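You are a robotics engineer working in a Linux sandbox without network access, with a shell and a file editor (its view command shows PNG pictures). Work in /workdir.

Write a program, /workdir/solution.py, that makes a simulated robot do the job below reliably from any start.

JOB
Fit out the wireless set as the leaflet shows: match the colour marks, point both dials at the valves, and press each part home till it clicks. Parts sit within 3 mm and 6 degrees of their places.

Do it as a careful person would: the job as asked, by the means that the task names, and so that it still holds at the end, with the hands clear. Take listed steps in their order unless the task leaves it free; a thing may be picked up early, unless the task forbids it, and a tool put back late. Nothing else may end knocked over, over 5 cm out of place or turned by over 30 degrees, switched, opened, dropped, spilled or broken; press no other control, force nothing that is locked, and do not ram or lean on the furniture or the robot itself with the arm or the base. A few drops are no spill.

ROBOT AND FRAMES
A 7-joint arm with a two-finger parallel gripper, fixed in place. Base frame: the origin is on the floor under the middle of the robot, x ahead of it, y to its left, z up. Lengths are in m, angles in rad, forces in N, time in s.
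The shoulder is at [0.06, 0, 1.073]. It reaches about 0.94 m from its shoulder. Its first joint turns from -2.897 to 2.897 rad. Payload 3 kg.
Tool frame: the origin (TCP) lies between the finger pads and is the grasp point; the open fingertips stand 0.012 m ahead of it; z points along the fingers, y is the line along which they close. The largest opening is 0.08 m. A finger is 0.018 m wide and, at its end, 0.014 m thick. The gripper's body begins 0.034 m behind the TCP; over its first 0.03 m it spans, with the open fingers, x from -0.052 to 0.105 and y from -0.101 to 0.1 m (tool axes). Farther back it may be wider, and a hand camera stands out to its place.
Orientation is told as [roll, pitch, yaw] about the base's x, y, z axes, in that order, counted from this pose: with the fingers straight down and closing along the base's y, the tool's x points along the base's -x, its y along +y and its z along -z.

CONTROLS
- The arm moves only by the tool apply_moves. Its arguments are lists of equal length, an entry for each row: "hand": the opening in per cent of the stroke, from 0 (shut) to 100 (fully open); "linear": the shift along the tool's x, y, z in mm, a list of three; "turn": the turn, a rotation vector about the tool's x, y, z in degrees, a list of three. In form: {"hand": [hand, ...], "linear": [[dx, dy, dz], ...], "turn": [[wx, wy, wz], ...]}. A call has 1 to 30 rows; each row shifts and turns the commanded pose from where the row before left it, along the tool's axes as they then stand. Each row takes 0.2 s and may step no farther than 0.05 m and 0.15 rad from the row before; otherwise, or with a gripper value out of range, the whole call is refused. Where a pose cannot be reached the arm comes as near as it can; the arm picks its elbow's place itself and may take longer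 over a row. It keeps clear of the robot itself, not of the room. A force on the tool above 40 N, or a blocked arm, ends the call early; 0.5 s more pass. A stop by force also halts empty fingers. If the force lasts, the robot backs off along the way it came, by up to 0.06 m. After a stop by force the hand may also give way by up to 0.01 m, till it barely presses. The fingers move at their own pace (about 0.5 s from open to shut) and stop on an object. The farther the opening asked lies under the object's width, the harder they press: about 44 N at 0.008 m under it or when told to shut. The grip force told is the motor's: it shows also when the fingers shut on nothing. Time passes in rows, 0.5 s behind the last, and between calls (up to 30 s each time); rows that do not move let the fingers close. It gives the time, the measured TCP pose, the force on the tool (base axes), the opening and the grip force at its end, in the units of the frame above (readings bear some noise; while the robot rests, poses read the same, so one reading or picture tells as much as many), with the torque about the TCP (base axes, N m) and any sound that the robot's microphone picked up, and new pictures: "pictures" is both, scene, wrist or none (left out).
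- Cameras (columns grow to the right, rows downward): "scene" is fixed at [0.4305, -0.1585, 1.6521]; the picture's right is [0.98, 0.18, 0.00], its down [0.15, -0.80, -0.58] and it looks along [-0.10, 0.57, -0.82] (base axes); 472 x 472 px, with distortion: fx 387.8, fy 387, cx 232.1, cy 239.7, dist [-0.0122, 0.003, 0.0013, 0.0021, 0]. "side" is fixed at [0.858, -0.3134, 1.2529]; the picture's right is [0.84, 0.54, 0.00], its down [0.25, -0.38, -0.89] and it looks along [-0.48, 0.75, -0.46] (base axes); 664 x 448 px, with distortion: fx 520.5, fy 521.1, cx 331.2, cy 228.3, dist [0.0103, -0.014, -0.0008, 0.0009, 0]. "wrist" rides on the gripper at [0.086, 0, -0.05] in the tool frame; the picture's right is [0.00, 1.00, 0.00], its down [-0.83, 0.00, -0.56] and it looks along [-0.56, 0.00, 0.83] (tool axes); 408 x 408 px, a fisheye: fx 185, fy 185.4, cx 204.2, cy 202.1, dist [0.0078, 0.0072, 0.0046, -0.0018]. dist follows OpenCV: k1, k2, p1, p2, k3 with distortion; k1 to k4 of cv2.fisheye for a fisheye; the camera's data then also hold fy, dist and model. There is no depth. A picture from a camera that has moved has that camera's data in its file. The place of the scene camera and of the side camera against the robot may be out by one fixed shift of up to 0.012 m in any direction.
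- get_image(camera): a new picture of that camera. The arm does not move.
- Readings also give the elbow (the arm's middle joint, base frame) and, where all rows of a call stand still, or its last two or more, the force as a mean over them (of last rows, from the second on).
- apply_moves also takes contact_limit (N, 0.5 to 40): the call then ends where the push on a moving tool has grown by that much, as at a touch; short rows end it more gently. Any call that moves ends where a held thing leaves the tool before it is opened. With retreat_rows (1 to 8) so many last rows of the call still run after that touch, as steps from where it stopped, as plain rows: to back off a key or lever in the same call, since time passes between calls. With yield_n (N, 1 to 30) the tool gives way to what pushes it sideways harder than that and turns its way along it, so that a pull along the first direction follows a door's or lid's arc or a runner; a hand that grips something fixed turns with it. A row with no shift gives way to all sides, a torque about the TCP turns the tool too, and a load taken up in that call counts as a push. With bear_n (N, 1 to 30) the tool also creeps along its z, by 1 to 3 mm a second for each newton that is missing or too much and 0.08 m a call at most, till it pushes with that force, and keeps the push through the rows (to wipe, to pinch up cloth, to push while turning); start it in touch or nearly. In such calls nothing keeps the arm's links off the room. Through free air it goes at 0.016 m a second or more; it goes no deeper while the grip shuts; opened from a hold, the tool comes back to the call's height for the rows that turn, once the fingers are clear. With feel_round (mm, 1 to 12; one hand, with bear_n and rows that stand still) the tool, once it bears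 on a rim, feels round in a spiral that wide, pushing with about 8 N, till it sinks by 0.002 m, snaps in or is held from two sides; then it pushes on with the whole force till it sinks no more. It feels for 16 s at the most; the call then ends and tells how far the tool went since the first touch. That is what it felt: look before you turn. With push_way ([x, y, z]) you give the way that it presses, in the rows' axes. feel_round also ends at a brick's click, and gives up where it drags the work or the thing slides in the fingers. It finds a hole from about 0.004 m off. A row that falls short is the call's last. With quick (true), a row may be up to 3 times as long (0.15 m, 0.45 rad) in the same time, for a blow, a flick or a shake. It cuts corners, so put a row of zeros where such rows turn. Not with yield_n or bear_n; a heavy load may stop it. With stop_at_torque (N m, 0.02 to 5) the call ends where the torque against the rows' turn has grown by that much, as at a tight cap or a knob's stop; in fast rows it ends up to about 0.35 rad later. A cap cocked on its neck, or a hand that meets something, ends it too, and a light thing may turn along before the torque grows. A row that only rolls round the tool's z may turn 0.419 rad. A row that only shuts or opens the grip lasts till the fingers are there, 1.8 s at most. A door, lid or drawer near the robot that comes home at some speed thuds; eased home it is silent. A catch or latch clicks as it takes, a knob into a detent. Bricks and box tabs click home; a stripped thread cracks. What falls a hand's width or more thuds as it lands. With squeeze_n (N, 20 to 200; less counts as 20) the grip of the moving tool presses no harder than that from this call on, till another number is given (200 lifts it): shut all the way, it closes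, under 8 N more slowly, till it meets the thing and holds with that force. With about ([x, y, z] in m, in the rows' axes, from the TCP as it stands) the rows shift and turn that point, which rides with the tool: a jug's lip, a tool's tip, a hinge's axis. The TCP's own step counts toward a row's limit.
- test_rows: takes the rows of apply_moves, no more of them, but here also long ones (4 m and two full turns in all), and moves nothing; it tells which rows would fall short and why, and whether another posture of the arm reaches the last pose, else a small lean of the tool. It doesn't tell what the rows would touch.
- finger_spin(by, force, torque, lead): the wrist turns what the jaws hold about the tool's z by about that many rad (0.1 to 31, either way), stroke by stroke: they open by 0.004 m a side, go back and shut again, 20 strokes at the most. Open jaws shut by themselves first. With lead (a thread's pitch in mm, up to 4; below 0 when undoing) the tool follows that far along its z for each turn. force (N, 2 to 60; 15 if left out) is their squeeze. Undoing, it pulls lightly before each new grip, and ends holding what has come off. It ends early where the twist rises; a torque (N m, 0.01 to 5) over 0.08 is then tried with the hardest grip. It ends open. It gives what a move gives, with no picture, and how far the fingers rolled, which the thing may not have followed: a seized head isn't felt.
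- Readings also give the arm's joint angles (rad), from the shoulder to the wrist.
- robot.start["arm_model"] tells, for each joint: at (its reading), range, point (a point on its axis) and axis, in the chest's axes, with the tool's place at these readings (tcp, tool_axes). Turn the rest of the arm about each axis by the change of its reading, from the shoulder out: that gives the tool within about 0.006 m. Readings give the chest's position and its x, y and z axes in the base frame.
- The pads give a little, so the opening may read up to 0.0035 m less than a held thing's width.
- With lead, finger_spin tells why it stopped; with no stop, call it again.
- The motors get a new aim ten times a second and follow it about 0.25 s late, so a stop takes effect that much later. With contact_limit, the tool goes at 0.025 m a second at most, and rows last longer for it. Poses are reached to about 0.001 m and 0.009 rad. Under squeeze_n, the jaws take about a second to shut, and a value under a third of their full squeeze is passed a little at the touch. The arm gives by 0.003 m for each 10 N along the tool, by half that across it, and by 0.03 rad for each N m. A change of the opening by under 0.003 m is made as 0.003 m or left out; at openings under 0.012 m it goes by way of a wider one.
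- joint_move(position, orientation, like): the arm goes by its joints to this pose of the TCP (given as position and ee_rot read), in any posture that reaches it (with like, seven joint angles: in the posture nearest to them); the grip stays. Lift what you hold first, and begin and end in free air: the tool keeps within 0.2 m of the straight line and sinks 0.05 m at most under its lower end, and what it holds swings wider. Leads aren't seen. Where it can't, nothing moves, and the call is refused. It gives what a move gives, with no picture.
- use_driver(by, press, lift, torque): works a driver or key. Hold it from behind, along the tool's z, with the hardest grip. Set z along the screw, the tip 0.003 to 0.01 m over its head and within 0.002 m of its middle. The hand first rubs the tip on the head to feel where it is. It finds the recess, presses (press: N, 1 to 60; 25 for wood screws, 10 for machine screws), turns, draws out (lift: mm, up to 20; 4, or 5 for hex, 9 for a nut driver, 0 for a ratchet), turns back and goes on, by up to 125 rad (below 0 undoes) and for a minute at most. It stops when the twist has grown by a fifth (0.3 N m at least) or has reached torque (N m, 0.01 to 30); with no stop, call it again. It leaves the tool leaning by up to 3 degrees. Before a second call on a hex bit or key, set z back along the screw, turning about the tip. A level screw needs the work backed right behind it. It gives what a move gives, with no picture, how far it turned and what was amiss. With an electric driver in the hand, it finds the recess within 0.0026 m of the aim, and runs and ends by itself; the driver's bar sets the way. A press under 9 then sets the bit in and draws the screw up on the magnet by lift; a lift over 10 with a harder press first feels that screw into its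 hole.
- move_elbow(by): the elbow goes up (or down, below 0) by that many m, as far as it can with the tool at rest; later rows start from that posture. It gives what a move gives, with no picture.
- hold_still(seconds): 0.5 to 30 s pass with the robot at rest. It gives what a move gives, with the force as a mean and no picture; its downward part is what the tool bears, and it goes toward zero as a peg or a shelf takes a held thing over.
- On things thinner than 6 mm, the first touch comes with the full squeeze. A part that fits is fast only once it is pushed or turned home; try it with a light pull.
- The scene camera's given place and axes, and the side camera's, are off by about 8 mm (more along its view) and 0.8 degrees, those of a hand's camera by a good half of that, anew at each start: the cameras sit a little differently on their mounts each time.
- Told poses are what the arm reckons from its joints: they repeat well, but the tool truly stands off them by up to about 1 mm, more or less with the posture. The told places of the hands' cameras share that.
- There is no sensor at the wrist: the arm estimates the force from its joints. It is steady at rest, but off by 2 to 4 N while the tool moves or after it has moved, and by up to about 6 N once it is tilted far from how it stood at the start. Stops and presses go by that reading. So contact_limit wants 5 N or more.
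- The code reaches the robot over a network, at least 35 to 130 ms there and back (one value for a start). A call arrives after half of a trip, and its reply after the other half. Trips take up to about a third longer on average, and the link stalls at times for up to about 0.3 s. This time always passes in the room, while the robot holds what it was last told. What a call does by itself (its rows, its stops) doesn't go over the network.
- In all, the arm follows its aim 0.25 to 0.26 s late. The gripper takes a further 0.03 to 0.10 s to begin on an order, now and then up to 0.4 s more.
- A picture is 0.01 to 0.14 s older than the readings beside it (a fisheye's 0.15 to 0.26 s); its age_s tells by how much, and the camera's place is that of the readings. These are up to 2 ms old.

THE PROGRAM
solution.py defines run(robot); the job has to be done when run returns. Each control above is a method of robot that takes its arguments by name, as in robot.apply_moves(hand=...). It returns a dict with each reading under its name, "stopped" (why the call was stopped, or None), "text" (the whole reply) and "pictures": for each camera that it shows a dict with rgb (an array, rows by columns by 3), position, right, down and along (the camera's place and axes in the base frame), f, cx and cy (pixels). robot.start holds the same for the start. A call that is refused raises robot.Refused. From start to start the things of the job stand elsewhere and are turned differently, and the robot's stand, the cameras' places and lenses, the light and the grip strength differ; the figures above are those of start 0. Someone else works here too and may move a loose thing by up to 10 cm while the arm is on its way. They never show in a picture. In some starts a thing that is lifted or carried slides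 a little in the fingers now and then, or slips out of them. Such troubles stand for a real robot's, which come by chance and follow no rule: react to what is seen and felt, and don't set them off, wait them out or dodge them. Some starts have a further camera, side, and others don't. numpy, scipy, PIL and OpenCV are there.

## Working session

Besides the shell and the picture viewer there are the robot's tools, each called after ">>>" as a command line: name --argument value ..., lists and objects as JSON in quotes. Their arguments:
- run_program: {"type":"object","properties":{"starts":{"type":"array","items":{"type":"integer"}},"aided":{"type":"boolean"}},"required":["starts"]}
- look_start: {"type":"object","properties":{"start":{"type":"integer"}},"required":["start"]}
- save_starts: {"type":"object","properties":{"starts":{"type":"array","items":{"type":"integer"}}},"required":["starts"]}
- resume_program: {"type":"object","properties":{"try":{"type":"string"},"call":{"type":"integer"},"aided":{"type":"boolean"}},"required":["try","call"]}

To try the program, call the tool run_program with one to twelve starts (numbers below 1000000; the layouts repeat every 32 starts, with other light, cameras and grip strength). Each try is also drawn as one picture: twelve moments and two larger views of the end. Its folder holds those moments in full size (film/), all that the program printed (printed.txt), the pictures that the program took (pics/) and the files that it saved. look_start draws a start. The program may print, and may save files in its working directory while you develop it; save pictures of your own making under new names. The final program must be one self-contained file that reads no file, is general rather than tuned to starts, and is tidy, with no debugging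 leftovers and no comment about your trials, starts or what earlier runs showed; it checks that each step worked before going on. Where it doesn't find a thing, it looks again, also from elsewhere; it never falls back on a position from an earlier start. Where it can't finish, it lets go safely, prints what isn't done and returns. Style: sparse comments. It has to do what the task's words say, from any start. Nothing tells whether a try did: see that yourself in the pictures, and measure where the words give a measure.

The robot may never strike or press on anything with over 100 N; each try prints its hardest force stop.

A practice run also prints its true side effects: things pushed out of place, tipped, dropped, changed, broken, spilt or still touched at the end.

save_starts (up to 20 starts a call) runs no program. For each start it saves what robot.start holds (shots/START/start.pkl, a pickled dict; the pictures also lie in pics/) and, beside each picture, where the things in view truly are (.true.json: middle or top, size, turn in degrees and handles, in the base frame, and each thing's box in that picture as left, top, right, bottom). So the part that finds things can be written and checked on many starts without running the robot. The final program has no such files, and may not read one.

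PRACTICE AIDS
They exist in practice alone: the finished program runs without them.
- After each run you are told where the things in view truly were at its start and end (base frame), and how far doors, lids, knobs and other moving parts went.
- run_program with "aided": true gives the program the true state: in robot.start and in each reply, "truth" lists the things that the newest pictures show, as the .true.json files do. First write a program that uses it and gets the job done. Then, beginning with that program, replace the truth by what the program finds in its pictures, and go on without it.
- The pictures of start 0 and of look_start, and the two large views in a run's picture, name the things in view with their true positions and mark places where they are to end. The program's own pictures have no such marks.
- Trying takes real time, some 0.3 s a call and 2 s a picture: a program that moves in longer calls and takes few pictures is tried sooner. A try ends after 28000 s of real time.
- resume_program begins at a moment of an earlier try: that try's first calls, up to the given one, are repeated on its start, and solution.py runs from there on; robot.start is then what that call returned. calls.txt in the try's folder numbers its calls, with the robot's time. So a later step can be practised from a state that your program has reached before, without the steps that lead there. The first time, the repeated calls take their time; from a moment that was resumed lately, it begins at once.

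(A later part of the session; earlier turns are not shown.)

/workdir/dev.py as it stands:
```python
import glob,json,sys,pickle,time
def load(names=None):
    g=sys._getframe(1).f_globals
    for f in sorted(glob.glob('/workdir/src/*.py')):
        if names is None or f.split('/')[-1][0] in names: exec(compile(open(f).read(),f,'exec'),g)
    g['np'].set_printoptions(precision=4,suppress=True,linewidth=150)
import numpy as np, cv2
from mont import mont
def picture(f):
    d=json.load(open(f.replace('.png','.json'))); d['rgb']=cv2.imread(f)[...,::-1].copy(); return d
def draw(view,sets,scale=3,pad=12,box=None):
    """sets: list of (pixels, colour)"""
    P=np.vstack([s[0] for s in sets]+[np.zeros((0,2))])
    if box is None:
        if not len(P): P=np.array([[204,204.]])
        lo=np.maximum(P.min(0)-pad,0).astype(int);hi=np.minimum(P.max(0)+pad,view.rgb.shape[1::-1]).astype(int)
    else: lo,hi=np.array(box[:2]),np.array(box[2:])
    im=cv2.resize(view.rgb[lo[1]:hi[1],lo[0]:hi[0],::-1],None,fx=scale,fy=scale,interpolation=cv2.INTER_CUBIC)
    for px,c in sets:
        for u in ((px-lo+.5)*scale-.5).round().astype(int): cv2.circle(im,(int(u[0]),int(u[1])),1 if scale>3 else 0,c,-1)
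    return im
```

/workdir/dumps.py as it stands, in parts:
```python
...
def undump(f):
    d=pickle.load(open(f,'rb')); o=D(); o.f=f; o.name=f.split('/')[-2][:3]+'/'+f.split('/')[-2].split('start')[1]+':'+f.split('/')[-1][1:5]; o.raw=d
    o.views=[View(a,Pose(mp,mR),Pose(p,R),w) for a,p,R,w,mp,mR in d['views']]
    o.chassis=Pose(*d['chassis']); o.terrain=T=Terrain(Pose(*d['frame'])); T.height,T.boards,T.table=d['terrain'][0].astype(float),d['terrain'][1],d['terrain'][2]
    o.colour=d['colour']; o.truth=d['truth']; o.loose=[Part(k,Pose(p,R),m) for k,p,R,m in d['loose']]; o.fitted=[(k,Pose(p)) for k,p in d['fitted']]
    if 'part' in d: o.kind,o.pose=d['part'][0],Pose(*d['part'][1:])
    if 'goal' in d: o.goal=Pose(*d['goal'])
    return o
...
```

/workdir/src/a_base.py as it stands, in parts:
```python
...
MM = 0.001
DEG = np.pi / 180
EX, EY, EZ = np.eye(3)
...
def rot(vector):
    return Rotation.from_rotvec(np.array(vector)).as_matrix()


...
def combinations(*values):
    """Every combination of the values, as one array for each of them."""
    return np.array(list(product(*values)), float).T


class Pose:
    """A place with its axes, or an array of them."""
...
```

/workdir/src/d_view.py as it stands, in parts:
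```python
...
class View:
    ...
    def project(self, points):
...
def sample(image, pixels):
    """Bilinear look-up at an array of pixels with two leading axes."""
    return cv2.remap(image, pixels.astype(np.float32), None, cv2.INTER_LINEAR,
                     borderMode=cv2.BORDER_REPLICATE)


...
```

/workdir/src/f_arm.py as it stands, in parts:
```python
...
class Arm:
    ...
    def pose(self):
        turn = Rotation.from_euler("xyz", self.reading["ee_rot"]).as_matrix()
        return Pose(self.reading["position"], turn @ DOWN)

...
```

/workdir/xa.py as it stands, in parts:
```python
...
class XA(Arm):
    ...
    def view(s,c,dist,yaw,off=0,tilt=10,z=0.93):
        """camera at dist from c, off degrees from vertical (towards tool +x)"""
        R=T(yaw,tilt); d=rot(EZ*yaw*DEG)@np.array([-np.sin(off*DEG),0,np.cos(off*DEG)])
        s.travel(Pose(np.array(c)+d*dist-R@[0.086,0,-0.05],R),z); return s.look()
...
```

```bash
cd /workdir && for s in 14 7; do echo == $s; grep "dial" runs/022_start$s/log.txt | grep -v survey | cut -c1-330; done; grep -h review runs/022_*/log.txt | grep -o "ptr [-0-9]*" | tr '\n' ' '; cat src/e_find.py
```

```text
== 14
 139  890 PLAN fit dial [   1. -171.   12.] -> [-118.  -67.] c0.2 (az147 ln0 cam+0) (az-76 ln0 cam+0)
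 144  904 recheck dial 0.86 0.86 moved [ 0.2  0.5 -0.1] 0.06 ERR [ 0.2  0.2 -0.6] tilt 0/0
 152  935 align dial 0.7 d [-0.5  0.1 -0.7] [-0.1 -0.1 -0. ] set 0.56 [-0.1  0.1  0.1] model ERR [ 0.1 -0.3 -0.4] tilt 0/0 fit ERR [ 0.6 -0.2  0.3] tilt 0/0
 160  966 PLAN fit dial [-127. -176.   12.] -> [118. -67.] c0.3 (az141 ln0 cam+0) (az-76 ln0 cam-0)
 165  982 recheck dial 0.9 0.9 moved [ 0.2  0.7 -0.1] 0.12 ERR [ 0.2  0.1 -0.6] tilt 0/0
 173 1029 align dial 0.76 d [-0.1 -0.1 -0.1] [0.2 0.  0.1] set 0.77 [ 0.2 -0.6  0.4] model ERR [-0.1 -0.6 -0.6] tilt 0/0 fit ERR [-0.2 -0.6 -0.6] tilt 0/0
== 7
 128  738 PLAN fit dial [-151. -159.   12.] -> [-118.  -67.] c0.0 (az125 ln0 cam-0) (az20 ln0 cam+0)
 133  757 recheck dial 0.91 0.91 moved [-0.2 -0.2 -0.1] 0.11 ERR [-0.5 -0.1 -0.2] tilt 0/0
 141  785 align dial 0.84 d [-0.3  0.  -0.3] [-0.1  0.2 -0.1] set 0.83 [-0.5 -0.7  0.3] model ERR [-0.4  0.1 -0.6] tilt 0/0 fit ERR [-0.7 -0.1 -0.4] tilt 1/0
 151  817 PLAN fit dial [  48. -168.   12.] -> [118. -67.] c0.2 (az124 ln0 cam+0) (az20 ln0 cam-0)
 156  833 recheck dial 0.85 0.85 moved [ 0.2  0.1 -0.1] 0.03 ERR [-0.4  0.5 -0.2] tilt 0/0
 166  861 align dial 0.8 d [-0.2  0.1 -0.2] [-0.2  0.   0. ] set 0.76 [0.5 0.3 0.5] model ERR [-0.6 -0.2  0.1] tilt 0/0 fit ERR [-0.4 -0.2  0.3] tilt 0/0
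ptr -3 ptr 6 ptr -3 ptr 6 ptr -9 ptr -3 ptr -3 ptr 9 ptr 0 ptr 3 ptr -3 ptr 3 ptr -3 ptr 6 ptr -3 ptr 6 ptr 0 ptr 6 ptr 3 ptr 3 ptr -3 ptr 6 

# ---------------------------------------------------------------- reading the table

def blur(image, sigma):
    return cv2.GaussianBlur(image.astype(np.float32), (0, 0), sigma)


def disc(radius):
    return cv2.getStructuringElement(cv2.MORPH_ELLIPSE, (2 * radius + 1,) * 2)


def read_colours(view, frame, usual=None):
    """Sets view.bare, the plain table, and view.evidence: for each material a map from -1 to 1.

    Returns the table's colour; usual is that colour from an earlier picture."""
    height, width = view.rgb.shape[:2]
    log = np.log(blur(view.rgb, 0.5) + 12)
    colour = np.dstack([log.mean(2), log[..., 0] - log[..., 1], log[..., 2] - log[..., 1]])
    soft = blur(colour, 0.8)
    contrast = np.sqrt(np.maximum(blur(soft ** 2, 1.5) - blur(soft, 1.5) ** 2, 0).sum(2))
    pixels = np.dstack(np.meshgrid(np.arange(0, width, 2), np.arange(0, height, 2))) + 0.5
    rays = view.rays(pixels.reshape(-1, 2))
    depth = (frame.p[2] - view.pose.p[2]) / np.minimum(rays[:, 2], -0.02)
    ground = view.pose.p + rays * depth[:, None]
    x, y, _ = frame.inv()(ground).T
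    nearby = (np.abs(x) < 0.42) & (y < 0.11) & (y > -0.43) & ((np.abs(x) > 0.23) | (y < -0.14))
    maps = np.c_[view.sees(ground), nearby * (depth / view.focal[0]) ** 2]
    seen, area = cv2.split(cv2.resize(maps.reshape(*pixels.shape), (width, height)))
    view.seen = ndimage.binary_erosion(seen > 0.5, iterations=2)

    base, leeway = (np.array([4.8, 0, 0]), [1, 0.25, 0.25]) if usual is None else (usual, [0.8, 0.14, 0.14])
    grey = view.seen & (np.abs(soft - base) < leeway).all(2)
    grain = np.percentile(contrast[grey], 20) if grey.any() else 0.01
    smooth = ndimage.binary_opening(grey & (contrast < 0.018 + 1.3 * grain), iterations=2)
    labels, _ = ndimage.label(smooth)
    bare = (np.bincount(labels.ravel(), (area * smooth).ravel()) > 0.0015)[labels] & smooth
    base = np.median(soft[bare], axis=0) if bare.any() else base
    coarse = cv2.resize(np.dstack([soft, np.ones_like(contrast)]) * bare[..., None], None,
                        fx=0.25, fy=0.25, interpolation=cv2.INTER_AREA)
    local = blur(coarse, 4) + 0.1 * blur(coarse, 12) + 1e-3 * np.r_[base, 1]
    colour -= cv2.resize(local[..., :3] / local[..., 3:], (width, height))

    likely = np.array([(1 + (((colour - mean) / spread) ** 2).sum(2) / 6) ** -4.5 / spread.prod()
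                       for mean, spread in zip(np.float32(MEAN), np.float32(SPREAD))])
    busy = np.clip((contrast - grain) / 0.06, 0.02, 1)
    likely[[MATERIAL[name] for name in ("silver", "glass", "brass")]] *= busy
    likely[MATERIAL["silver"]] += 0.3 * busy * likely[MATERIAL["white"]]
    likely[MATERIAL["table"]] *= 1.3 - busy
    otherwise = 0.05 * likely.sum(0) + 0.25 * likely[:3].sum(0) + 0.3
    view.evidence = np.clip(np.log(likely / otherwise) / 2, -1, 1) * view.seen
    view.colour = colour * np.float32([1, 2, 2])
    plain = view.evidence[:2].max(0) > 0
    view.bare = ndimage.binary_dilation(bare, iterations=12, mask=plain | bare)
    return base


def paint(view, shape, pose):
    """The pixels that a shape covers, with its depth and material there."""
    size = np.array(view.rgb.shape[1::-1])
    points = pose(shape.skin(12)[0])
    pixels = view.project(points[(points - view.pose.p) @ view.pose.R[:, 2] > 0])
    low = np.clip(pixels.min(0, initial=1e3) - 8, 0, size).astype(int)
    high = np.clip(pixels.max(0, initial=-1e3) + 8, low, size).astype(int)
    u, v = (a.ravel() for a in np.mgrid[low[0]:high[0], low[1]:high[1]])
    depth, material = shape.cast(pose.inv()(view.pose.p), view.rays(np.c_[u, v] + 0.0) @ pose.R)
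    hit = material >= 0
    return (v[hit], u[hit]), depth[hit], material[hit]


class Terrain:
    """Heights of whatever stands on the table, carved out by the pictures."""

    CELL, CORNER, SIZE = 4 * MM, np.array([-0.8, -0.56]), (400, 230)
    LEVELS = np.array([2, 10, 21, 30, 42, 56, 72, 90, 110, 135, 160, 190]) * MM
    TALL, BOARD, DEPTH = 0.32, 0.02, 0.435

    def __init__(self, frame):
        self.frame = frame
        self.places = self.CORNER + np.dstack(np.indices(self.SIZE)) * self.CELL
        x, y = np.moveaxis(self.places, 2, 0)
        leaflet = np.minimum(3 * (y - 0.102), self.TALL)  # it leans back, away from the set
        self.height = np.where((np.abs(x) < 0.3) & (y > 0.105), leaflet, self.TALL)
        self.wood = np.zeros(self.SIZE)
        self.table = self.boards = np.zeros(self.SIZE, bool)

    def cells(self, points):
        index = np.rint((self.frame.inv()(points)[..., :2] - self.CORNER) / self.CELL)
        return tuple(np.moveaxis(np.clip(index, 0, np.array(self.SIZE) - 1).astype(int), -1, 0))

    def points(self, where, z):
        return self.frame(np.c_[self.places[where], np.full(where.sum(), z)])

    def carve(self, view, chassis):
        wood = ndimage.binary_opening(view.evidence[MATERIAL["wood"]] > 0, iterations=2)
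        floor = np.select([view.bare, wood], [0, self.BOARD], 1)
        (v, u), depth, _ = paint(view, PLINTH, chassis)
        hit = view.pose.p[2] + depth * view.rays(np.c_[u, v] + 0.0)[:, 2] - self.frame.p[2]
        floor[v, u] = np.where(view.seen[v, u], hit + MM, 1)
        for z in self.LEVELS:
            where = self.height > z
            self.height[where] = np.where(floor[view.pixels(self.points(where, z))] < z, z,
                                          self.height[where])
        where = self.height > self.BOARD
        points = self.points(where, self.BOARD)
        at = view.pixels(points)
        self.wood[where] += (wood[at] - 0.5) * view.seen[at] / ((points - view.pose.p) ** 2).sum(1)

    def outline(self):
        """Finds the table's extent and the wooden boards on it."""
        def filled(mask):
            hull = cv2.convexHull(np.argwhere(mask)[:, ::-1].astype(np.int32))
            box = np.int32(cv2.boxPoints(cv2.minAreaRect(hull)).round())
            corners = box if cv2.contourArea(hull) > 0.8 * cv2.contourArea(box) else hull
            return cv2.fillConvexPoly(np.zeros(self.SIZE, np.uint8), corners, 1) > 0

        x, y = np.moveaxis(self.places, 2, 0)
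        bare = ndimage.binary_opening(self.height < 5 * MM, iterations=4)
        front = max(np.median(np.where(bare, y, 0).min(1)[np.abs(x[:, 0]) < 0.45]), -self.DEPTH)
        self.table = (y > front) & (y < 0.2) & (np.abs(x) < 0.65)
        wood = (self.wood > 5) & (self.height > self.BOARD) & (y > front + 0.02) & (y < 0.2)
        labels, count = ndimage.label(ndimage.binary_opening(wood, iterations=2))
        for mask in (labels == label for label in range(1, count + 1)):
            if mask.sum() * self.CELL ** 2 > 0.004:
                self.boards = self.boards | filled(mask)
        self.height[y < front + 0.02] = self.LEVELS[0]

    def clear(self, shape, pose, margin):
        """Forgets a thing that is known by its model."""
        mask = np.zeros(self.SIZE, np.uint8)
        mask[self.cells(pose(shape.skin(3)[0]))] = 1
        distance = cv2.distanceTransform(1 - mask, cv2.DIST_L2, 5) * self.CELL
        shade = (distance < 2.5 * margin) & (self.height < 0.025)
        self.height[(distance <= margin) | shade] = self.LEVELS[0]

    def floor(self):
        return np.maximum(np.where(self.height > 5 * MM, self.height, 0), self.boards * self.BOARD)

    def exposed(self):
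        """Where a loose part may lie: on the table, with open ground around it."""
        low = blur((self.floor() < 0.05) & self.table, 0.03 / self.CELL) > 0.45
        return low & ndimage.binary_erosion(self.table, iterations=4)


# ---------------------------------------------------------------- finding the parts

class Search:
    """Looks for parts in what the things that are known leave unexplained."""

    LEVELS = np.array([10, 25, 45, 65]) * MM

    def __init__(self, views, terrain, known):
        self.views, self.terrain, self.known = views, terrain, []
        self.table, boards = terrain.frame.p[2], terrain.boards * terrain.BOARD
        self.solid, self.ground = cv2.erode(boards, disc(3)), cv2.dilate(boards, disc(4))
        self.depth = [np.where(view.seen, np.inf, 0) for view in views]
        self.claimed = [np.zeros(view.seen.shape, np.float32) for view in views]
        for shape, pose in known:
            self.explain(shape, pose)

    def explain(self, shape, pose):
        self.known.append((shape, pose))
        if shape is SET:
            cells = self.terrain.cells(pose(SET.skin(3)[0]))
            self.solid[cells], self.ground[cells] = DECK * MM, BLOCK_TOP * MM
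        for view, depth, claimed in zip(self.views, self.depth, self.claimed):
            at, distance, material = paint(view, shape, pose)
            fits = np.zeros_like(claimed)
            fits[at] = np.maximum(view.evidence[(material, *at)], 0.3)
            depth[at] = np.minimum(depth[at], distance)
            np.maximum(claimed, cv2.dilate(fits, disc(1)), out=claimed)

    def read(self, index, points, materials):
        """Evidence for these materials at these points, and how clearly they are seen."""
        view = self.views[index]
        v, u = view.pixels(points)
        square = ((points - view.pose.p) ** 2).sum(-1)
        free = square < self.depth[index][v, u] ** 2
        evidence = view.evidence[materials, v, u] - self.claimed[index][v, u]
        return np.maximum(evidence, -1) * free, free / square

    def blobs(self, kind, where, count):
        """The likeliest places of a kind among the marked cells of the terrain."""
        terrain = self.terrain
        near = cv2.dilate(np.uint8(where), disc(8)) > 0
        points = terrain.points(near, 0)[:, None] + self.LEVELS[:, None] * EZ
        materials = np.array([MATERIAL[name] for name in KINDS[kind].looks])[:, None, None]
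        total, weight = 0.0, 2.0
        for index in range(len(self.views)):
            evidence, clear = self.read(index, points, materials)
            total, weight = total + (evidence.max(0) + 0.5) * clear, weight + clear
        plan = np.zeros((*terrain.SIZE, len(self.LEVELS)))
        plan[near] = np.maximum(total / weight, 0)
        sigma = KINDS[kind].blob * MM / terrain.CELL
        strength = (blur(plan, sigma) - blur(plan, 2.5 * sigma)) * where[..., None]
        peaks = np.argwhere((strength == ndimage.maximum_filter(strength, 7)) & (strength > 0.04))
        peaks = peaks[np.argsort(-strength[tuple(peaks.T)])[:count]]
        return [terrain.frame([*terrain.places[i, j], self.LEVELS[k]]) for i, j, k in peaks]

    def nearest(self, place, count):
        around = place + np.vstack([np.eye(3), -np.eye(3)]) * 0.01
        clear = [self.read(index, around, 0)[1].mean() for index in range(len(self.views))]
        return [index for index in np.argsort(clear)[::-1][:count] if clear[index] > 0]

    def agreement(self, shape, p, R, chosen):
        """How much of the shape's surface has its colour in the views, for an array of poses."""
        (points, normals, materials, _), exposure = shape.skin(7), shape.exposure(7)
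        world = points @ R.transpose(0, 2, 1) + p[:, None]
        pale = np.isin(materials, [MATERIAL["white"], MATERIAL["silver"]])
        doubt = pale & (R[:, 2] @ normals.T < 0.5)
        total, whole = 0.0, 1e-9
        for index in chosen:
            eye = np.einsum("nji,nj->ni", R, self.views[index].pose.p - p)
            facing = exposure[(eye @ SIGHTS.T).argmax(1)]
            evidence, clear = self.read(index, world, materials)
            evidence = np.where(doubt, 0.4 * evidence + 0.2, evidence)
            total += (facing * evidence * clear).sum(1)
            whole += exposure.sum(1).mean() * np.mean(clear)
        return total / whole

    def sharpness(self, rim, p, R, chosen):
        """How plainly the views show an outline, for an array of poses."""
        points, across = (a @ R.transpose(0, 2, 1) for a in rim)
        total, whole = 0.0, 1e-9
        for view in (self.views[index] for index in chosen):
            distance = np.linalg.norm(view.pose.p - p[0])
            a, b = (sample(view.colour, view.project(points + p[:, None] + side * across))
                    for side in np.array([-1.3, 1.3]) * distance / view.focal[0])
            total += np.tanh(np.linalg.norm(a - b, axis=2) / 0.5).mean(1) / distance ** 2
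            whole += distance ** -2
        return total / whole

    def settle(self, kind, place, rest, chosen):
        """The best pose near a place that rests in the given way (None: in any way)."""
        shape, middle = SHAPES[kind], KINDS[kind].middle
        random, spread = np.random.default_rng(0), np.ones(6)
        if rest:
            R = sweep = rot(np.linspace(0, np.pi, 20)[:, None] * EZ) @ rest.R
            points, _, across, sides = shape.edges(rest.R[2] + middle, 0.5 * MM)
            rim = [a[sides[:, 0] != sides[:, 1]][::2] for a in (points, across)]
            spread[2:5] = rest.height is None, 0, 0
            place = np.r_[place[:2], self.table + rest.height] if rest.height else place
        else:
            R = Rotation.random(600, random_state=0).as_matrix()
        centres = np.tile(place, (len(R), 1))
        for scale in (1, 1, 0.7, 0.5, 0.3, 0.15, 0):
            p = centres - R @ middle
            if not rest:
                points = shape.skin(7)[0] @ R.transpose(0, 2, 1) + p[:, None]
                p[:, 2] += (self.solid[self.terrain.cells(points)] + self.table - points[..., 2]).max(1)
            score = self.agreement(shape, p, R, chosen)
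            order = np.argsort(-score - (1.5 * self.sharpness(rim, p, R, chosen) if rest else 0))
            best = score[order[0]], Pose(p[order[0]], R[order[0]])
            count = 50 if rest else 150
            parents = order[(np.linspace(0, 1, count) ** 2 * count / 5 * scale).astype(int)]
            noise = random.normal(size=(count, 6)) * spread * scale
            noise[0] = 0
            centres = centres[parents] + noise[:, :3] * 5 * MM
            R = rot(noise[:, 3:] * 0.3) @ R[parents]
            if rest and scale > 0.4:
                centres[-len(sweep):], R[-len(sweep):] = centres[0], sweep
        return best

    def pointer(self, pose, chosen):
        """The dial's pose turned to where its white line lies."""
        turns = rot(np.arange(0, 360, 3)[:, None] * DEG * EZ)
        line = np.c_[np.zeros(8), np.linspace(5, 13, 8), np.full(8, 24.5)] * MM
        points, bright = pose(line @ turns.transpose(0, 2, 1)), 0.0
        for index in chosen:
            view = self.views[index]
            grey = sample(view.image, view.project(points)).mean(2)
            bright += (grey * self.read(index, points, 0)[1]).mean(1)
        bright = ndimage.gaussian_filter1d(bright, 1, mode="wrap") \
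            - ndimage.gaussian_filter1d(bright, 8, mode="wrap")
        return pose @ Pose(R=turns[bright.argmax()])

    def apart(self, shape, pose, chosen):
        """The share of the part's outline that has plain ground or a known thing beside it."""
        votes = [0.0]
        for index in chosen:
            view = self.views[index]
            edges = Edges(view, shape, pose)
            beside = pose(edges.points + 5 * MM * edges.outward)[edges.outward.any(1)]
            v, u = view.pixels(beside)
            ground = (view.evidence[:3, v, u].max(0) > -0.3) | view.bare[v, u]
            votes += list((ground | (self.claimed[index][v, u] > 0))[view.seen[v, u]])
        return np.mean(votes)

    def support(self, shape, pose):
        """How far the part would float above the highest ground under it."""
        points = pose(shape.skin(7)[0])
        cells = self.terrain.cells(points)
        if self.terrain.table[cells].mean() < 0.7 or points[:, 2].min() < self.table - 5 * MM:
            return np.inf
        return (points[:, 2] - self.table - self.ground[cells]).min()

    def neighbours(self, pose):
        return [(other, at) for other, at in self.known
                if other in SHAPES.values() and np.linalg.norm(at.p - pose.p) < 0.1]

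    def rate(self, kind, pose, prior, chosen):
        """Fits a part's edges from a pose; returns a merit, about 1 for a good match, and the fit."""
        shape, views = SHAPES[kind], [self.views[index] for index in chosen]
        others = self.neighbours(pose)
        for reaches in (4, 3, 2), (2, 1.5):
            pose = self.pointer(pose, chosen) if kind == "dial" else pose
            pose, share = refine(shape, pose, views, prior, reaches, others, KINDS[kind].middle)
        score = self.agreement(shape, pose.p[None], pose.R[None], chosen)[0]
        merit = (np.clip(score + 0.2, 0, 1) * share * self.apart(shape, pose, chosen)) ** 0.5
        in_sight = sum(self.read(index, pose(shape.skin(7)[0]), 0)[1].mean() for index in chosen)
        floating = np.interp(self.support(shape, pose), (5 * MM, 15 * MM), (0, 1))
        return merit * min(in_sight / 6, 1) * (1 - floating), pose

    def confirm(self, kind, pose, prior):
        """Fits a part to close views; returns the share of its edges that agree, and the fit.

        A link is also tried end for end, and a coil turned about its ring."""
        middle, fits = KINDS[kind].middle, []
        for turn in (0, 180) if kind == "link" else (0, -10, 10, -22, 22) if kind in COILS else (0,):
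            start = pose.turned(rot(pose.R[:, 0] * turn * DEG), pose(middle))
            fit, share = refine(SHAPES[kind], start, self.views, prior, (5, 3, 2, 2),
                                self.neighbours(pose), middle, lenient=True)
            fits.append((share - 0.05 * bool(turn), fit))
        return max(fits, key=lambda fit: fit[0])

    def rested(self, kind, pose):
        """The pose laid flat on the table, if it nearly lies so."""
        pose, middle = levelled(kind, pose), pose(KINDS[kind].middle)
        for R, height in KINDS[kind].rests:
            gap = self.table + height - middle[2] if height else np.inf
            if abs(gap) < 4 * MM and angle(pose.R[2], R[2]) < 8 * DEG:
                return pose.turned(turn_onto(pose.R @ R[2], EZ), middle).shifted(gap * EZ)
        return pose

    def examine(self, kind, place):
        """The merit and pose of the part that best explains what is seen at a place."""
        chosen, best = self.nearest(place, 4), (0.0, None)
        upright, *lying = KINDS[kind].rests
        if lying and self.terrain.boards[self.terrain.cells(place)]:
            upright = upright._replace(height=KINDS[kind].middle[2] + (RACK_FLOOR if kind in VALVES else BOARD_TOP))
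        tries = [(*self.settle(kind, place, rest, chosen), rest)
                 for rest in (upright, *lying, None) if chosen]
        for score, pose, rest in tries:
            if score > max(0.03, 0.6 * max(t[0] for t in tries)):
                prior = stiffness(10, 15) if not rest else FLAT if rest.height else UPRIGHT
                merit, pose = self.rate(kind, pose, prior, chosen)
                found = (merit, pose) if rest else (0.92 * merit, self.rested(kind, pose))
                best = max(best, found, key=lambda t: t[0])
        return best

    def find(self, kind, count, where, doubted=()):
        """Up to count poses of a kind among the marked cells, the best first."""
        tries, middle = [], KINDS[kind].middle
        for place in self.blobs(kind, where, count + 7):
            if sum(merit > 0.7 for merit, _ in tries) < count:
                merit, pose = self.examine(kind, place)
                merit -= 0.25 * any(np.linalg.norm((place - other)[:2]) < 0.025 for other in doubted)
                same = [t for t in tries if pose and np.linalg.norm(pose(middle) - t[1](middle)) < 0.02]
                if merit > max([0.35] + [t[0] for t in same]):
                    tries = [t for t in tries if t not in same] + [(merit, pose)]
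        found = sorted(tries, key=lambda t: -t[0])[:count]
        for _, pose in found:
            self.explain(SHAPES[kind], pose)
        return found
```

```bash
cd /workdir && grep -n -A12 "def dial" src/c_model.py; cat mont.py; cat > t41.py <<'E'
from dumps import *
O=[]
for f in sorted(glob.glob('runs/02[12]_*/d*_recheck.pkl')+glob.glob('runs/02[12]_*/d*_align.pkl')):
    d=pickle.load(open(f,'rb'))
    if d['part'][0]=='dial': O.append(f)
print(len(O)); pickle.dump(O,open('dials.pkl','wb'))
o=undump(O[0]); print([t for t in o.truth if 'dial' in t['name']])
ims=[]
for f in O[:48:2]+O[1:48:4]:
    o=undump(f); v=o.views[0]; c=v.project(o.pose(EZ*0.015)); lo=np.clip(c-45,0,408-90).astype(int)
    im=cv2.resize(v.rgb[lo[1]:lo[1]+90,lo[0]:lo[0]+90,::-1],None,fx=2.6,fy=2.6,interpolation=cv2.INTER_CUBIC); cv2.putText(im,o.name+f[-8:-4],(2,12),0,.4,(0,255,255)); ims.append(im)
cv2.imwrite('v/dials.png',np.vstack([np.hstack(ims[i:i+6]) for i in range(0,36,6)]))
E
python3 t41.py
```

```text
import sys,cv2,numpy as np
def mont(files,out,cols=3,scale=1.0,crop=None):
    ims=[]
    for f in files:
        a=cv2.imread(f) if isinstance(f,str) else f
        if crop: a=a[crop[1]:crop[3],crop[0]:crop[2]]
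        a=cv2.resize(a,None,fx=scale,fy=scale,interpolation=cv2.INTER_CUBIC)
        if isinstance(f,str): cv2.putText(a,f.split('/')[-1][:3],(2,12),0,0.45,(0,255,255),1)
        ims.append(a)
    h=max(a.shape[0] for a in ims);w=max(a.shape[1] for a in ims)
    cols=min(cols,len(ims)); W=np.zeros((h*((len(ims)+cols-1)//cols),w*cols,3),np.uint8)
    for i,a in enumerate(ims): W[i//cols*h:i//cols*h+a.shape[0],i%cols*w:i%cols*w+a.shape[1]]=a
    cv2.imwrite(out,W)
if __name__=='__main__':
    import glob
    d=glob.glob('runs/'+sys.argv[1]+'*')[0]; sc=float(sys.argv[2]); cols=int(sys.argv[3]); crop=None; fs=[]
    for a in sys.argv[4:]:
        if ',' in a: crop=[int(x) for x in a.split(',')]
        else: fs+=sorted(glob.glob(f'{d}/pics/{a}*.png'))
    mont(fs,'v/a.png',cols,sc,crop)
112
[{'name': 'tuning dial', 'centre': [0.262, 0.463, 0.752], 'size': [0.054, 0.051, 0.024], 'yaw': -46.0, 'tilt': 0, 'foot_top_z': [0.74, 0.764]}, {'name': 'tuning dial', 'centre': [0.36, 0.452, 0.752], 'size': [0.054, 0.051, 0.024], 'yaw': 112.0, 'tilt': 0, 'foot_top_z': [0.74, 0.764]}]
```

View /workdir/v/dials.png

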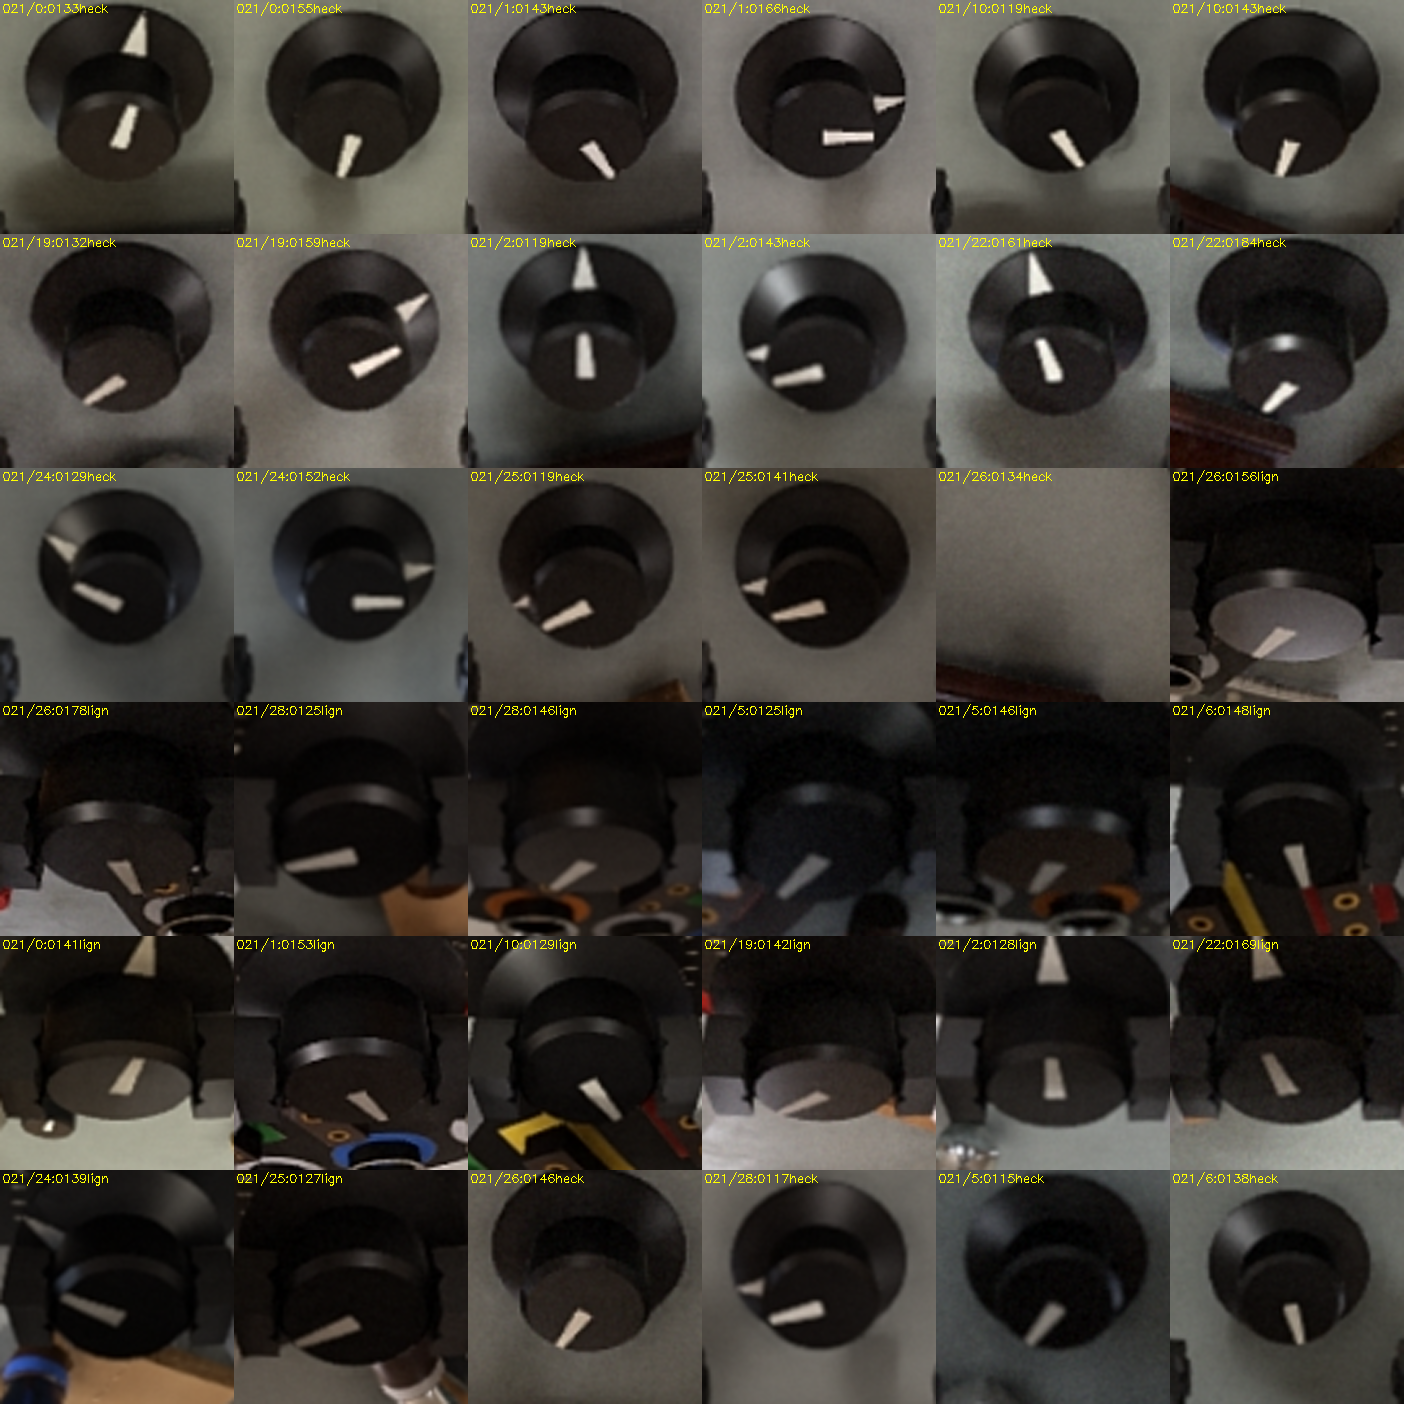

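```bash
cd /workdir && grep -n -B1 -A8 '"dial"' src/c_model.py | head -50; grep -n -A8 "^def sample" src/*.py; cat > t42.py <<'E'
from dumps import *
def trued(view,pose):
    x,y=combinations(np.arange(-3,15.6,0.3),np.arange(-4.5,4.6,0.3))*MM
    for _ in range(2):
        grey=sample(view.image,view.project(pose(np.c_[x,y,0*x+24.3*MM]))).mean(1)
        dark,light=np.percentile(grey,(35,97))
        w=np.clip((grey-dark)/(light-dark+1e-9)-0.3,0,0.5)*(np.hypot(x,y)<14.5*MM)
        (xx,xy),(_,yy)=np.cov(x,y,aweights=w)
        pose=pose@Pose(R=rot(EZ*np.arctan2(2*xy,xx-yy)/2))
    return pose,np.sqrt(xx)/MM,np.sqrt(yy)/MM,np.average(y,weights=w)/MM
def trued2(view,pose):
    x,y=np.meshgrid(np.linspace(3.5,12.5,10)*MM,np.linspace(-4.5,4.5,31)*MM)
    for _ in range(2):
        grey=sample(view.image,view.project(pose(np.dstack([x,y,0*x+24.3*MM])))).mean(-1)
        w=np.maximum(grey-0.6*grey.min(0)-0.4*grey.max(0),0)+1e-9
        c=(w*y).sum(0)/w.sum(0); k=np.polyfit(x[0],c,1)
        pose=pose@Pose(R=rot(EZ*np.arctan(k[0])))
    return pose,np.std(c-np.polyval(k,x[0]))/MM
E=[]
for f in pickle.load(open('dials.pkl','rb')):
    o=undump(f); v=o.views[0]; ts=[t for t in o.truth if 'dial' in t['name']]
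    if not ts: continue
    t=min(ts,key=lambda t:np.linalg.norm(o.pose.p-t['centre']))
    if t['tilt']>10 or np.linalg.norm(o.pose(EZ*.012)-t['centre'])>.008: continue
    e=lambda P:(np.arctan2(P.R[1,0],P.R[0,0])/DEG-t['yaw']-90+180)%360-180
    a=trued(v,o.pose); b=trued2(v,o.pose)
    E.append(('align' in f,e(o.pose),e(a[0]),e(b[0])))
    print(o.name,f[-9:-4],np.array(E[-1][1:]),np.array(a[1:]),'%.2f'%b[1])
E=np.array(E)
for k in (0,1): e=E[E[:,0]==k,1:]; print(k,e.mean(0),e.std(0),np.abs(e).max(0))
E
python3 t42.py
```

```text
121-def symmetries(kind):
122:    return spins(1 if kind == "dial" else 24 if kind == "knob" or kind in VALVES else 2)
123-
124-
125-def levelled(kind, pose):
126-    """The same pose with a round part's y axis laid level."""
127-    z = pose.R[:, 2]
128-    if len(symmetries(kind).p) < 3 or abs(z[2]) > 0.98:
129-        return pose
130-    y = unit(np.cross(z, EZ))
--
139-STEPS = (seats(SHAFT_ROW, DECK + 2.5, *(("knob", x) for x in KNOB_SHAFTS)),
140:         seats(SHAFT_ROW, DECK + 2.5, *(("dial", x) for x in DIAL_SHAFTS)),
141-         seats(SOCKET_ROW, BLOCK_TOP, ("link", 128), ("link", 84), ("detector", 38)),
142-         seats(SOCKET_ROW, BLOCK_TOP, *SOCKETS[2::-1]),
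143-         seats(VALVE_ROW, DECK, *((colour.replace("white", "silver"), x) for colour, x in HOLDERS)))
144-
145-
146-def finger_shape(opening, shape=None):
147-    shape, inner = shape or Shape(), opening / MM / 2
148-    for side in (-1, 1):
src/d_view.py:68:def sample(image, pixels):
src/d_view.py-69-    """Bilinear look-up at an array of pixels with two leading axes."""
src/d_view.py-70-    return cv2.remap(image, pixels.astype(np.float32), None, cv2.INTER_LINEAR,
src/d_view.py-71-                     borderMode=cv2.BORDER_REPLICATE)
src/d_view.py-72-
src/d_view.py-73-
src/d_view.py-74-class Edges:
src/d_view.py-75-    """The visible edges of a shape in one view, matched to the picture along their normals."""
src/d_view.py-76-Traceback (most recent call last):
  File "/workdir/t42.py", line 26, in <module>
    a=trued(v,o.pose); b=trued2(v,o.pose)
  File "/workdir/t42.py", line 5, in trued
    grey=sample(view.image,view.project(pose(np.c_[x,y,0*x+24.3*MM]))).mean(1)
         ~~~~~~^^^^^^^^^^^^^^^^^^^^^^^^^^^^^^^^^^^^^^^^^^^^^^^^^^^^^^^
  File "/workdir/src/d_view.py", line 70, in sample
    return cv2.remap(image, pixels.astype(np.float32), None, cv2.INTER_LINEAR,
           ~~~~~~~~~^^^^^^^^^^^^^^^^^^^^^^^^^^^^^^^^^^^^^^^^^^^^^^^^^^^^^^^^^^
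                     borderMode=cv2.BORDER_REPLICATE)
                     ^^^^^^^^^^^^^^^^^^^^^^^^^^^^^^^^
cv2.error: OpenCV(4.12.0) /io/opencv/modules/imgproc/src/imgwarp.cpp:1821: error: (-215:Assertion failed) ((map1.type() == CV_32FC2 || map1.type() == CV_16SC2) && map2.empty()) || (map1.type() == CV_32FC1 && map2.type() == CV_32FC1) in function 'remap'
```

```bash
cd /workdir && sed -i 's/pose(np.c_\[x,y,0\*x+24.3\*MM\]))).mean(1)/pose(np.c_[x,y,0*x+24.3*MM]))[None])[0].mean(1)/' t42.py && python3 t42.py | tail -70; sed -n 1,118p src/c_model.py | grep -n -i -A4 "dial"
```

```text
021/26:0146 check [-89.8 -98.1 -96.7] [1.  1.1 0.3] 0.74
021/26:0156 align [ -89.8    0.1 -107.4] [3.8 1.2 1.9] 0.79
021/26:0170 check [-89.4 -92.2 -73.4] [1.  1.1 0. ] 0.72
021/26:0178 align [-88.9 -89.7 -67.8] [6.2 1.5 2. ] 2.12
021/28:0117 check [-92.  -82.7 -81.8] [1.  1.3 0.4] 1.58
021/28:0125 align [ -91.2 -128.4 -109.2] [1.9 1.4 0.3] 1.52
021/28:0137 check [ -89.7 -162.6  -78. ] [1.4 1.3 2.2] 0.99
021/28:0146 align [ -89.1 -152.5 -101.2] [3.2 1.6 1.6] 0.44
021/5:0115 check [-86.9   0.4 -88.4] [4.  1.1 0.1] 1.09
021/5:0125 align [ -86.9 -146.4 -118.8] [3.8 1.5 1.7] 0.30
021/5:0138 check [ -87.4 -160.2  -88.3] [ 1.2  1.2 -0.1] 1.29
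021/5:0146 align [ -88.  -158.2  -71.7] [4.8 1.5 0.6] 0.84
021/6:0138 check [-89.1  -0.2 -77.1] [4.  1.  0.3] 2.07
021/6:0148 align [-89.1  -0.6 -58.7] [3.9 1.  1.1] 1.33
021/6:0172 check [-90.5   0.4 -91.3] [3.8 1.1 0.6] 0.42
021/6:0182 align [ -90.3 -110.4  -94.5] [ 5.   1.2 -2.9] 0.15
022/12:0145 check [ -88.8 -131.5  -82.5] [1.2 1.1 2.7] 2.16
022/12:0153 align [-89.  -12.3 -99.2] [2.2 1.3 2.5] 1.51
022/12:0168 check [ -89.5 -123.4  -86.8] [1.2 1.1 2.7] 2.03
022/12:0176 align [ -89.9 -108.6  -95.1] [3.9 1.3 2.3] 0.82
022/13:0119 check [-88.6  -0.4 -91.4] [ 3.9  0.9 -0.2] 0.29
022/13:0129 align [ -89.1 -141.4  -85.6] [4.8 1.6 0.7] 0.52
022/13:0144 check [ -91.4 -178.3  -99. ] [1.4 1.1 0.4] 0.47
022/13:0152 align [ -91.  -178.6 -102.6] [ 1.5  1.  -0.1] 0.98
022/14:0144 check [-86.7 -49.6 -85.3] [1.4 1.2 2.5] 1.87
022/14:0152 align [ -87.1  -61.9 -133.1] [1.4 1.  2.9] 1.44
022/14:0165 check [ -86.    -0.2 -111.5] [3.9 1.1 0.5] 1.32
022/14:0173 align [-85.9  -0.8 -79. ] [3.8 1.1 0.6] 0.56
022/15:0131 check [-90.2  -0.7 -79.2] [ 3.9  1.  -0. ] 2.45
022/15:0141 align [-90.   -4.6 -93. ] [4.2 1.1 1.1] 0.77
022/15:0155 check [-91.3 -90.9 -75.7] [0.9 1.2 0.3] 1.49
022/15:0165 align [ -91.4 -173.5 -110.2] [1.3 1.1 1.2] 1.07
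022/16:0131 check [ -93.1 -160.8 -127.6] [1.2 1.2 2.5] 0.62
022/16:0139 align [-92.  -69.4 -92.8] [1.2 1.1 2.7] 0.66
022/16:0153 check [-90.2  -0.8 -98.4] [3.8 1.3 1.6] 1.42
022/16:0161 align [-89.8 -92.1 -77.8] [5.4 1.3 2.5] 2.03
022/17:0125 check [-91.9 127.2 -67.2] [1.  1.3 1.7] 1.45
022/17:0134 align [-92.  -16.3 -93.9] [3.6 1.9 1.9] 1.50
022/17:0149 check [-88.3 -82.2 -86.6] [ 0.8  1.2 -0.2] 1.13
022/17:0159 align [-89.2 -89.3 -96.3] [ 0.8  1.2 -0.1] 0.59
022/19:0123 check [-89.3  -0.7 -92.8] [4.1 1.  0.8] 0.83
022/19:0131 align [ -88.9  -84.7 -100.8] [5.  1.1 2.9] 0.50
022/19:0146 check [ -91.4  -85.9 -106.9] [1.  1.2 0.9] 1.81
022/19:0154 align [ -89.8 -142.7  -66. ] [2.8 2.5 0.5] 1.34
022/19:0178 check [-90.1  -0.7 -90. ] [3.9 1.  0.9] 1.42
022/19:0535 check [-89.8  -0.3 -79.8] [3.9 1.  0.4] 2.02
022/19:0543 align [-90.1  97.3 -75. ] [ 1.1  1.2 -0.9] 1.20
022/25:0119 check [-90.8 -81.  -82.9] [ 0.9  1.2 -0. ] 2.22
022/25:0128 align [-90.3 -86.5 -71.2] [ 0.9  1.2 -0.3] 1.31
022/25:0142 check [-91.3 -73.1 -82.1] [1.  1.2 0.7] 1.37
022/25:0152 align [-91.1 -88.4 -48.4] [ 0.9  1.2 -0.3] 1.06
022/28:0125 check [-91.7 115.6 -72.2] [0.9 1.3 0.6] 1.16
022/28:0170 check [-92.2 -80.1 -67.2] [0.9 1.3 0.1] 1.12
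022/28:0178 align [-91.3 -87.9 -99.6] [1.  1.2 2. ] 1.30
022/28:0191 check [ -91.1 -142.9 -100.8] [1.8 1.3 0.7] 1.50
022/28:0201 align [-91.2 175.8 -95.1] [1.  1.2 2.5] 0.76
022/7:0133 check [ -92.8  179.4 -118.6] [ 1.5  1.3 -0.2] 0.46
022/7:0141 align [-93.2  -1.5 -72.2] [3.8 1.  1. ] 0.43
022/7:0156 check [-90.1 -11.2 -83.6] [2.3 1.6 2. ] 1.46
022/7:0166 align [ -89.9 -125.6 -104.8] [4.7 2.1 2.2] 0.72
022/8:0153 check [-89.7  -0.2 -93.8] [3.9 1.  0.3] 1.55
022/8:0163 align [-90.   -0.4 -97.9] [3.7 1.4 1.6] 1.50
022/8:0178 check [-89.9   1.5 -91.8] [3.9 1.1 0.9] 1.28
022/8:0186 align [ -90.   -65.4 -117. ] [1.6 1.3 2.4] 1.42
022/9:0119 check [-90.7  -5.  -84.9] [2.9 1.5 2.1] 1.69
022/9:0127 align [ -90.7   -7.9 -112.8] [2.2 1.5 2.1] 0.95
022/9:0153 check [-89.7  92.2 -80.9] [1.  1.2 0. ] 1.08
022/9:0163 align [ -90.1 -113.9 -109.5] [4.6 1.8 1.9] 1.25
0 [-90.1 -31.8 -87.5] [ 1.5 83.8 14.3] [ 93.1 179.4 127.6]
1 [-89.9 -57.7 -91. ] [ 1.4 89.2 18.8] [ 93.2 178.6 133.1]
21:KNOB_SHAFTS, DIAL_SHAFTS = (-50, 0, 50), (-118, 118)
22-SOCKETS = (("red", -122), ("yellow", -68), ("green", -14), ("brass", 38),
23-           ("white", 84), ("white", 128))
24-HOLDERS = (("white", -124), ("blue", -62), ("white", 0), ("orange", 62), ("white", 124))
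25-
--
39:    for x in KNOB_SHAFTS + DIAL_SHAFTS:
40-        shape.turned((x, SHAFT_ROW, DECK),
41-                     [(5.6, 2, "silver"), (2.7, 2, "brass"), (2.7, 12, "brass"), (0, 12, "brass")])
42-    return shape
43-
--
87:    dial=round_shape("black", [(0, 0), (26.7, 0), (26.7, 2.4), (16, 6), (16, 22.3), (14, 24.5), (0, 24.5)]
88-                     ).box("white", (0, 7, 24.5), (2.5, 14, 0.2)),
89-    link=with_pins(Shape().box("white", (0, 0, 12), (16, 34, 24))),
90-    detector=detector_shape(),
91-    **{colour: coil_shape(colour, radius) for colour, radius in COILS.items()},
--
113:    red=describe(["red"], 33, 11, (90, 8)), dial=describe(["black"], 12, 13),
114-    blue=describe(["blue_glass"], 57, 11, (84, 19.4)),
115-    orange=describe(["orange_glass"], 57, 11, (84, 19.4)),
116-    silver=describe(["silver"], 57, 11, (84, 19.4)), knob=describe(["cream"], 12, 7),
117-    link=describe(["white"], 12, 8, (90, 8)),
```

```bash
cd /workdir && sed -i 's/np.c_\[x,y,0\*x+24.3\*MM\]/np.c_[-y,x,0*x+24.5*MM]/; s/np.dstack(\[x,y,0\*x+24.3\*MM\])/np.dstack([-y,x,0*x+24.5*MM])/; s/-t\[.yaw.\]-90+180/-t["yaw"]+180/' t42.py && python3 t42.py > /tmp/o; grep check /tmp/o | head -60; tail -2 /tmp/o; grep align /tmp/o | awk '{print $3,$4,$5,$6}' | head -20
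```

```text
021/0:0133 check [-0.9  0.3  0.5] [ 4.  1. -0.] 0.05
021/0:0155 check [0.8 0.1 0.2] [4.  1.  0.1] 0.06
021/1:0143 check [0.5 0.  0.4] [ 4.  1. -0.] 0.03
021/1:0166 check [-0.9  0.5 -0. ] [ 3.9  0.9 -0.6] 0.03
021/10:0119 check [-0.9  0.1  0.1] [3.9 1.  1.1] 0.04
021/10:0143 check [0.5 0.1 0.7] [4.1 1.  0.6] 0.05
021/19:0132 check [ 0.9 -0.5 -0.3] [4.  1.  0.7] 0.05
021/19:0159 check [-0.9 -0.6 -0.4] [ 4.   1.  -0.5] 0.03
021/2:0119 check [-1.5 -0.2 -0.4] [4.  1.1 0.1] 0.02
021/2:0143 check [-0.5  0.2 -0. ] [4.  1.1 0.9] 0.04
021/22:0161 check [ 0.3 -0.5  0.4] [ 3.9  1.  -0.2] 0.03
021/22:0184 check [ 1.6  0.4 -0.2] [3.9 1.  1.1] 0.06
021/24:0129 check [-2.2 -0.8 -1. ] [4.  1.  0.5] 0.05
021/24:0152 check [ 0.3 -0.2 -0.5] [3.9 1.  0.1] 0.04
021/25:0119 check [-0.4 -0.6 -0.8] [3.9 1.  0. ] 0.04
021/25:0141 check [-0.3 -0.4 -0.8] [3.9 1.  0.4] 0.04
021/26:0146 check [ 0.2  0.5 -0.4] [ 4.1  0.9 -0.3] 0.02
021/26:0170 check [0.6 0.2 0. ] [3.9 0.9 0.1] 0.04
021/28:0117 check [-2.   0.1 -0.4] [ 3.9  1.1 -0.2] 0.02
021/28:0137 check [ 0.3 -0.1 -0.6] [3.8 1.  0.2] 0.01
021/5:0115 check [3.1 0.5 0.6] [ 4.1  1.1 -0.3] 0.03
021/5:0138 check [2.6 0.9 0.5] [4.  1.  0.1] 0.05
021/6:0138 check [ 0.9 -0.2 -0.4] [4.1 1.  0.3] 0.05
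021/6:0172 check [-0.5  0.4  1.2] [ 3.8  1.  -0.1] 0.03
022/12:0145 check [1.2 1.1 0.7] [3.8 1.  0.3] 0.03
022/12:0168 check [ 0.5 -0.4 -0.2] [3.9 1.  0.4] 0.02
022/13:0119 check [ 1.4 -0.4 -0.5] [ 3.9  0.9 -0.2] 0.03
022/13:0144 check [-1.4 -0.4 -0.2] [ 3.9  1.  -0.3] 0.03
022/14:0144 check [ 3.3 -0.4 -0.5] [3.9 1.1 0.3] 0.02
022/14:0165 check [ 4.  -0.2  1. ] [ 4.   1.  -0.1] 0.02
022/15:0131 check [-0.2 -0.7 -0.8] [ 3.9  1.  -0.1] 0.04
022/15:0155 check [-1.3 -0.9 -1.2] [ 3.9  0.9 -0.1] 0.04
022/16:0131 check [-3.1 -0.3 -0.5] [ 4.   1.1 -0.5] 0.03
022/16:0153 check [-0.2 -0.9 -1. ] [3.9 1.  0.2] 0.03
022/17:0125 check [-1.9 -0.5 -0.1] [ 4.   1.  -0.4] 0.05
022/17:0149 check [ 1.7 -0.3 -0.3] [4.  1.  0.7] 0.04
022/19:0123 check [ 0.7 -0.8 -0.9] [4.1 1.  0.5] 0.07
022/19:0146 check [-1.4 -0.1 -0.7] [ 3.9  1.  -0.4] 0.04
022/19:0178 check [-0.1 -0.7 -0.7] [3.9 1.  0.6] 0.04
022/19:0535 check [ 0.2 -0.2  0.6] [3.9 1.  0.2] 0.05
022/25:0119 check [-0.8 -0.6 -1.2] [3.9 1.  0.4] 0.03
022/25:0142 check [-1.3  0.2 -0.3] [ 3.9  1.  -0.1] 0.03
022/28:0125 check [-1.7  0.  -0.6] [3.9 1.1 0.4] 0.03
022/28:0170 check [-2.2 -0.1 -0.2] [3.9 1.1 0.4] 0.03
022/28:0191 check [-1.1  0.3 -0.5] [3.9 1.  0.2] 0.04
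022/7:0133 check [-2.8  0.2 -0.2] [3.8 1.1 0.1] 0.03
022/7:0156 check [-0.1 -1.6 -0.7] [ 3.9  1.1 -0.1] 0.05
022/8:0153 check [ 0.3 -0.2 -0.5] [ 4.   1.  -0.1] 0.03
022/8:0178 check [0.1 1.7 2.2] [3.9 1.  0.1] 0.02
022/9:0119 check [-0.7 -0.8  0.4] [ 4.   1.  -0.1] 0.05
022/9:0153 check [ 0.3 -0.1 -0.7] [3.9 1.  0.1] 0.03
0 [-0.1 -0.1 -0.2] [1.5 0.6 0.7] [4.  1.7 2.2]
1 [0.1 0.6 0.2] [1.4 5.  3. ] [ 4.1 27.9 12.6]
[-0.3 0.8 1.1] [3.7
[0.1 0.2 0.3] [3.9
[ 0.1 -0.5 -0.6]
[-1. 0.2 0. ]
[-0.1 0.2 -0.6] [3.5
[ 0.2 -0.4 -0.4]
[ 0.8 -5.7 -0.7]
[-1. -0.2 -0.1] [
[-1.2 -0.1 5.1] [3.9
[0.1 0.6 0.5] [3.9
[-0.1 -0.8 -0.9] [
[1.1 1.1 0.5] [3.7
[-2.1 -2.5 -0.3] [4.
[ 3.9 -0.4 -0.1]
[-0.1 3.2 -0.3] [4.2
[-1.1 -0.7 -0.6] [3.8
[0.2 1.3 1.2] [3.8
[1.1 0.9 2.5] [3.9
[-1.2 0.3 0.4] [3.9
[0.9 0.9 0.5] [3.9
```

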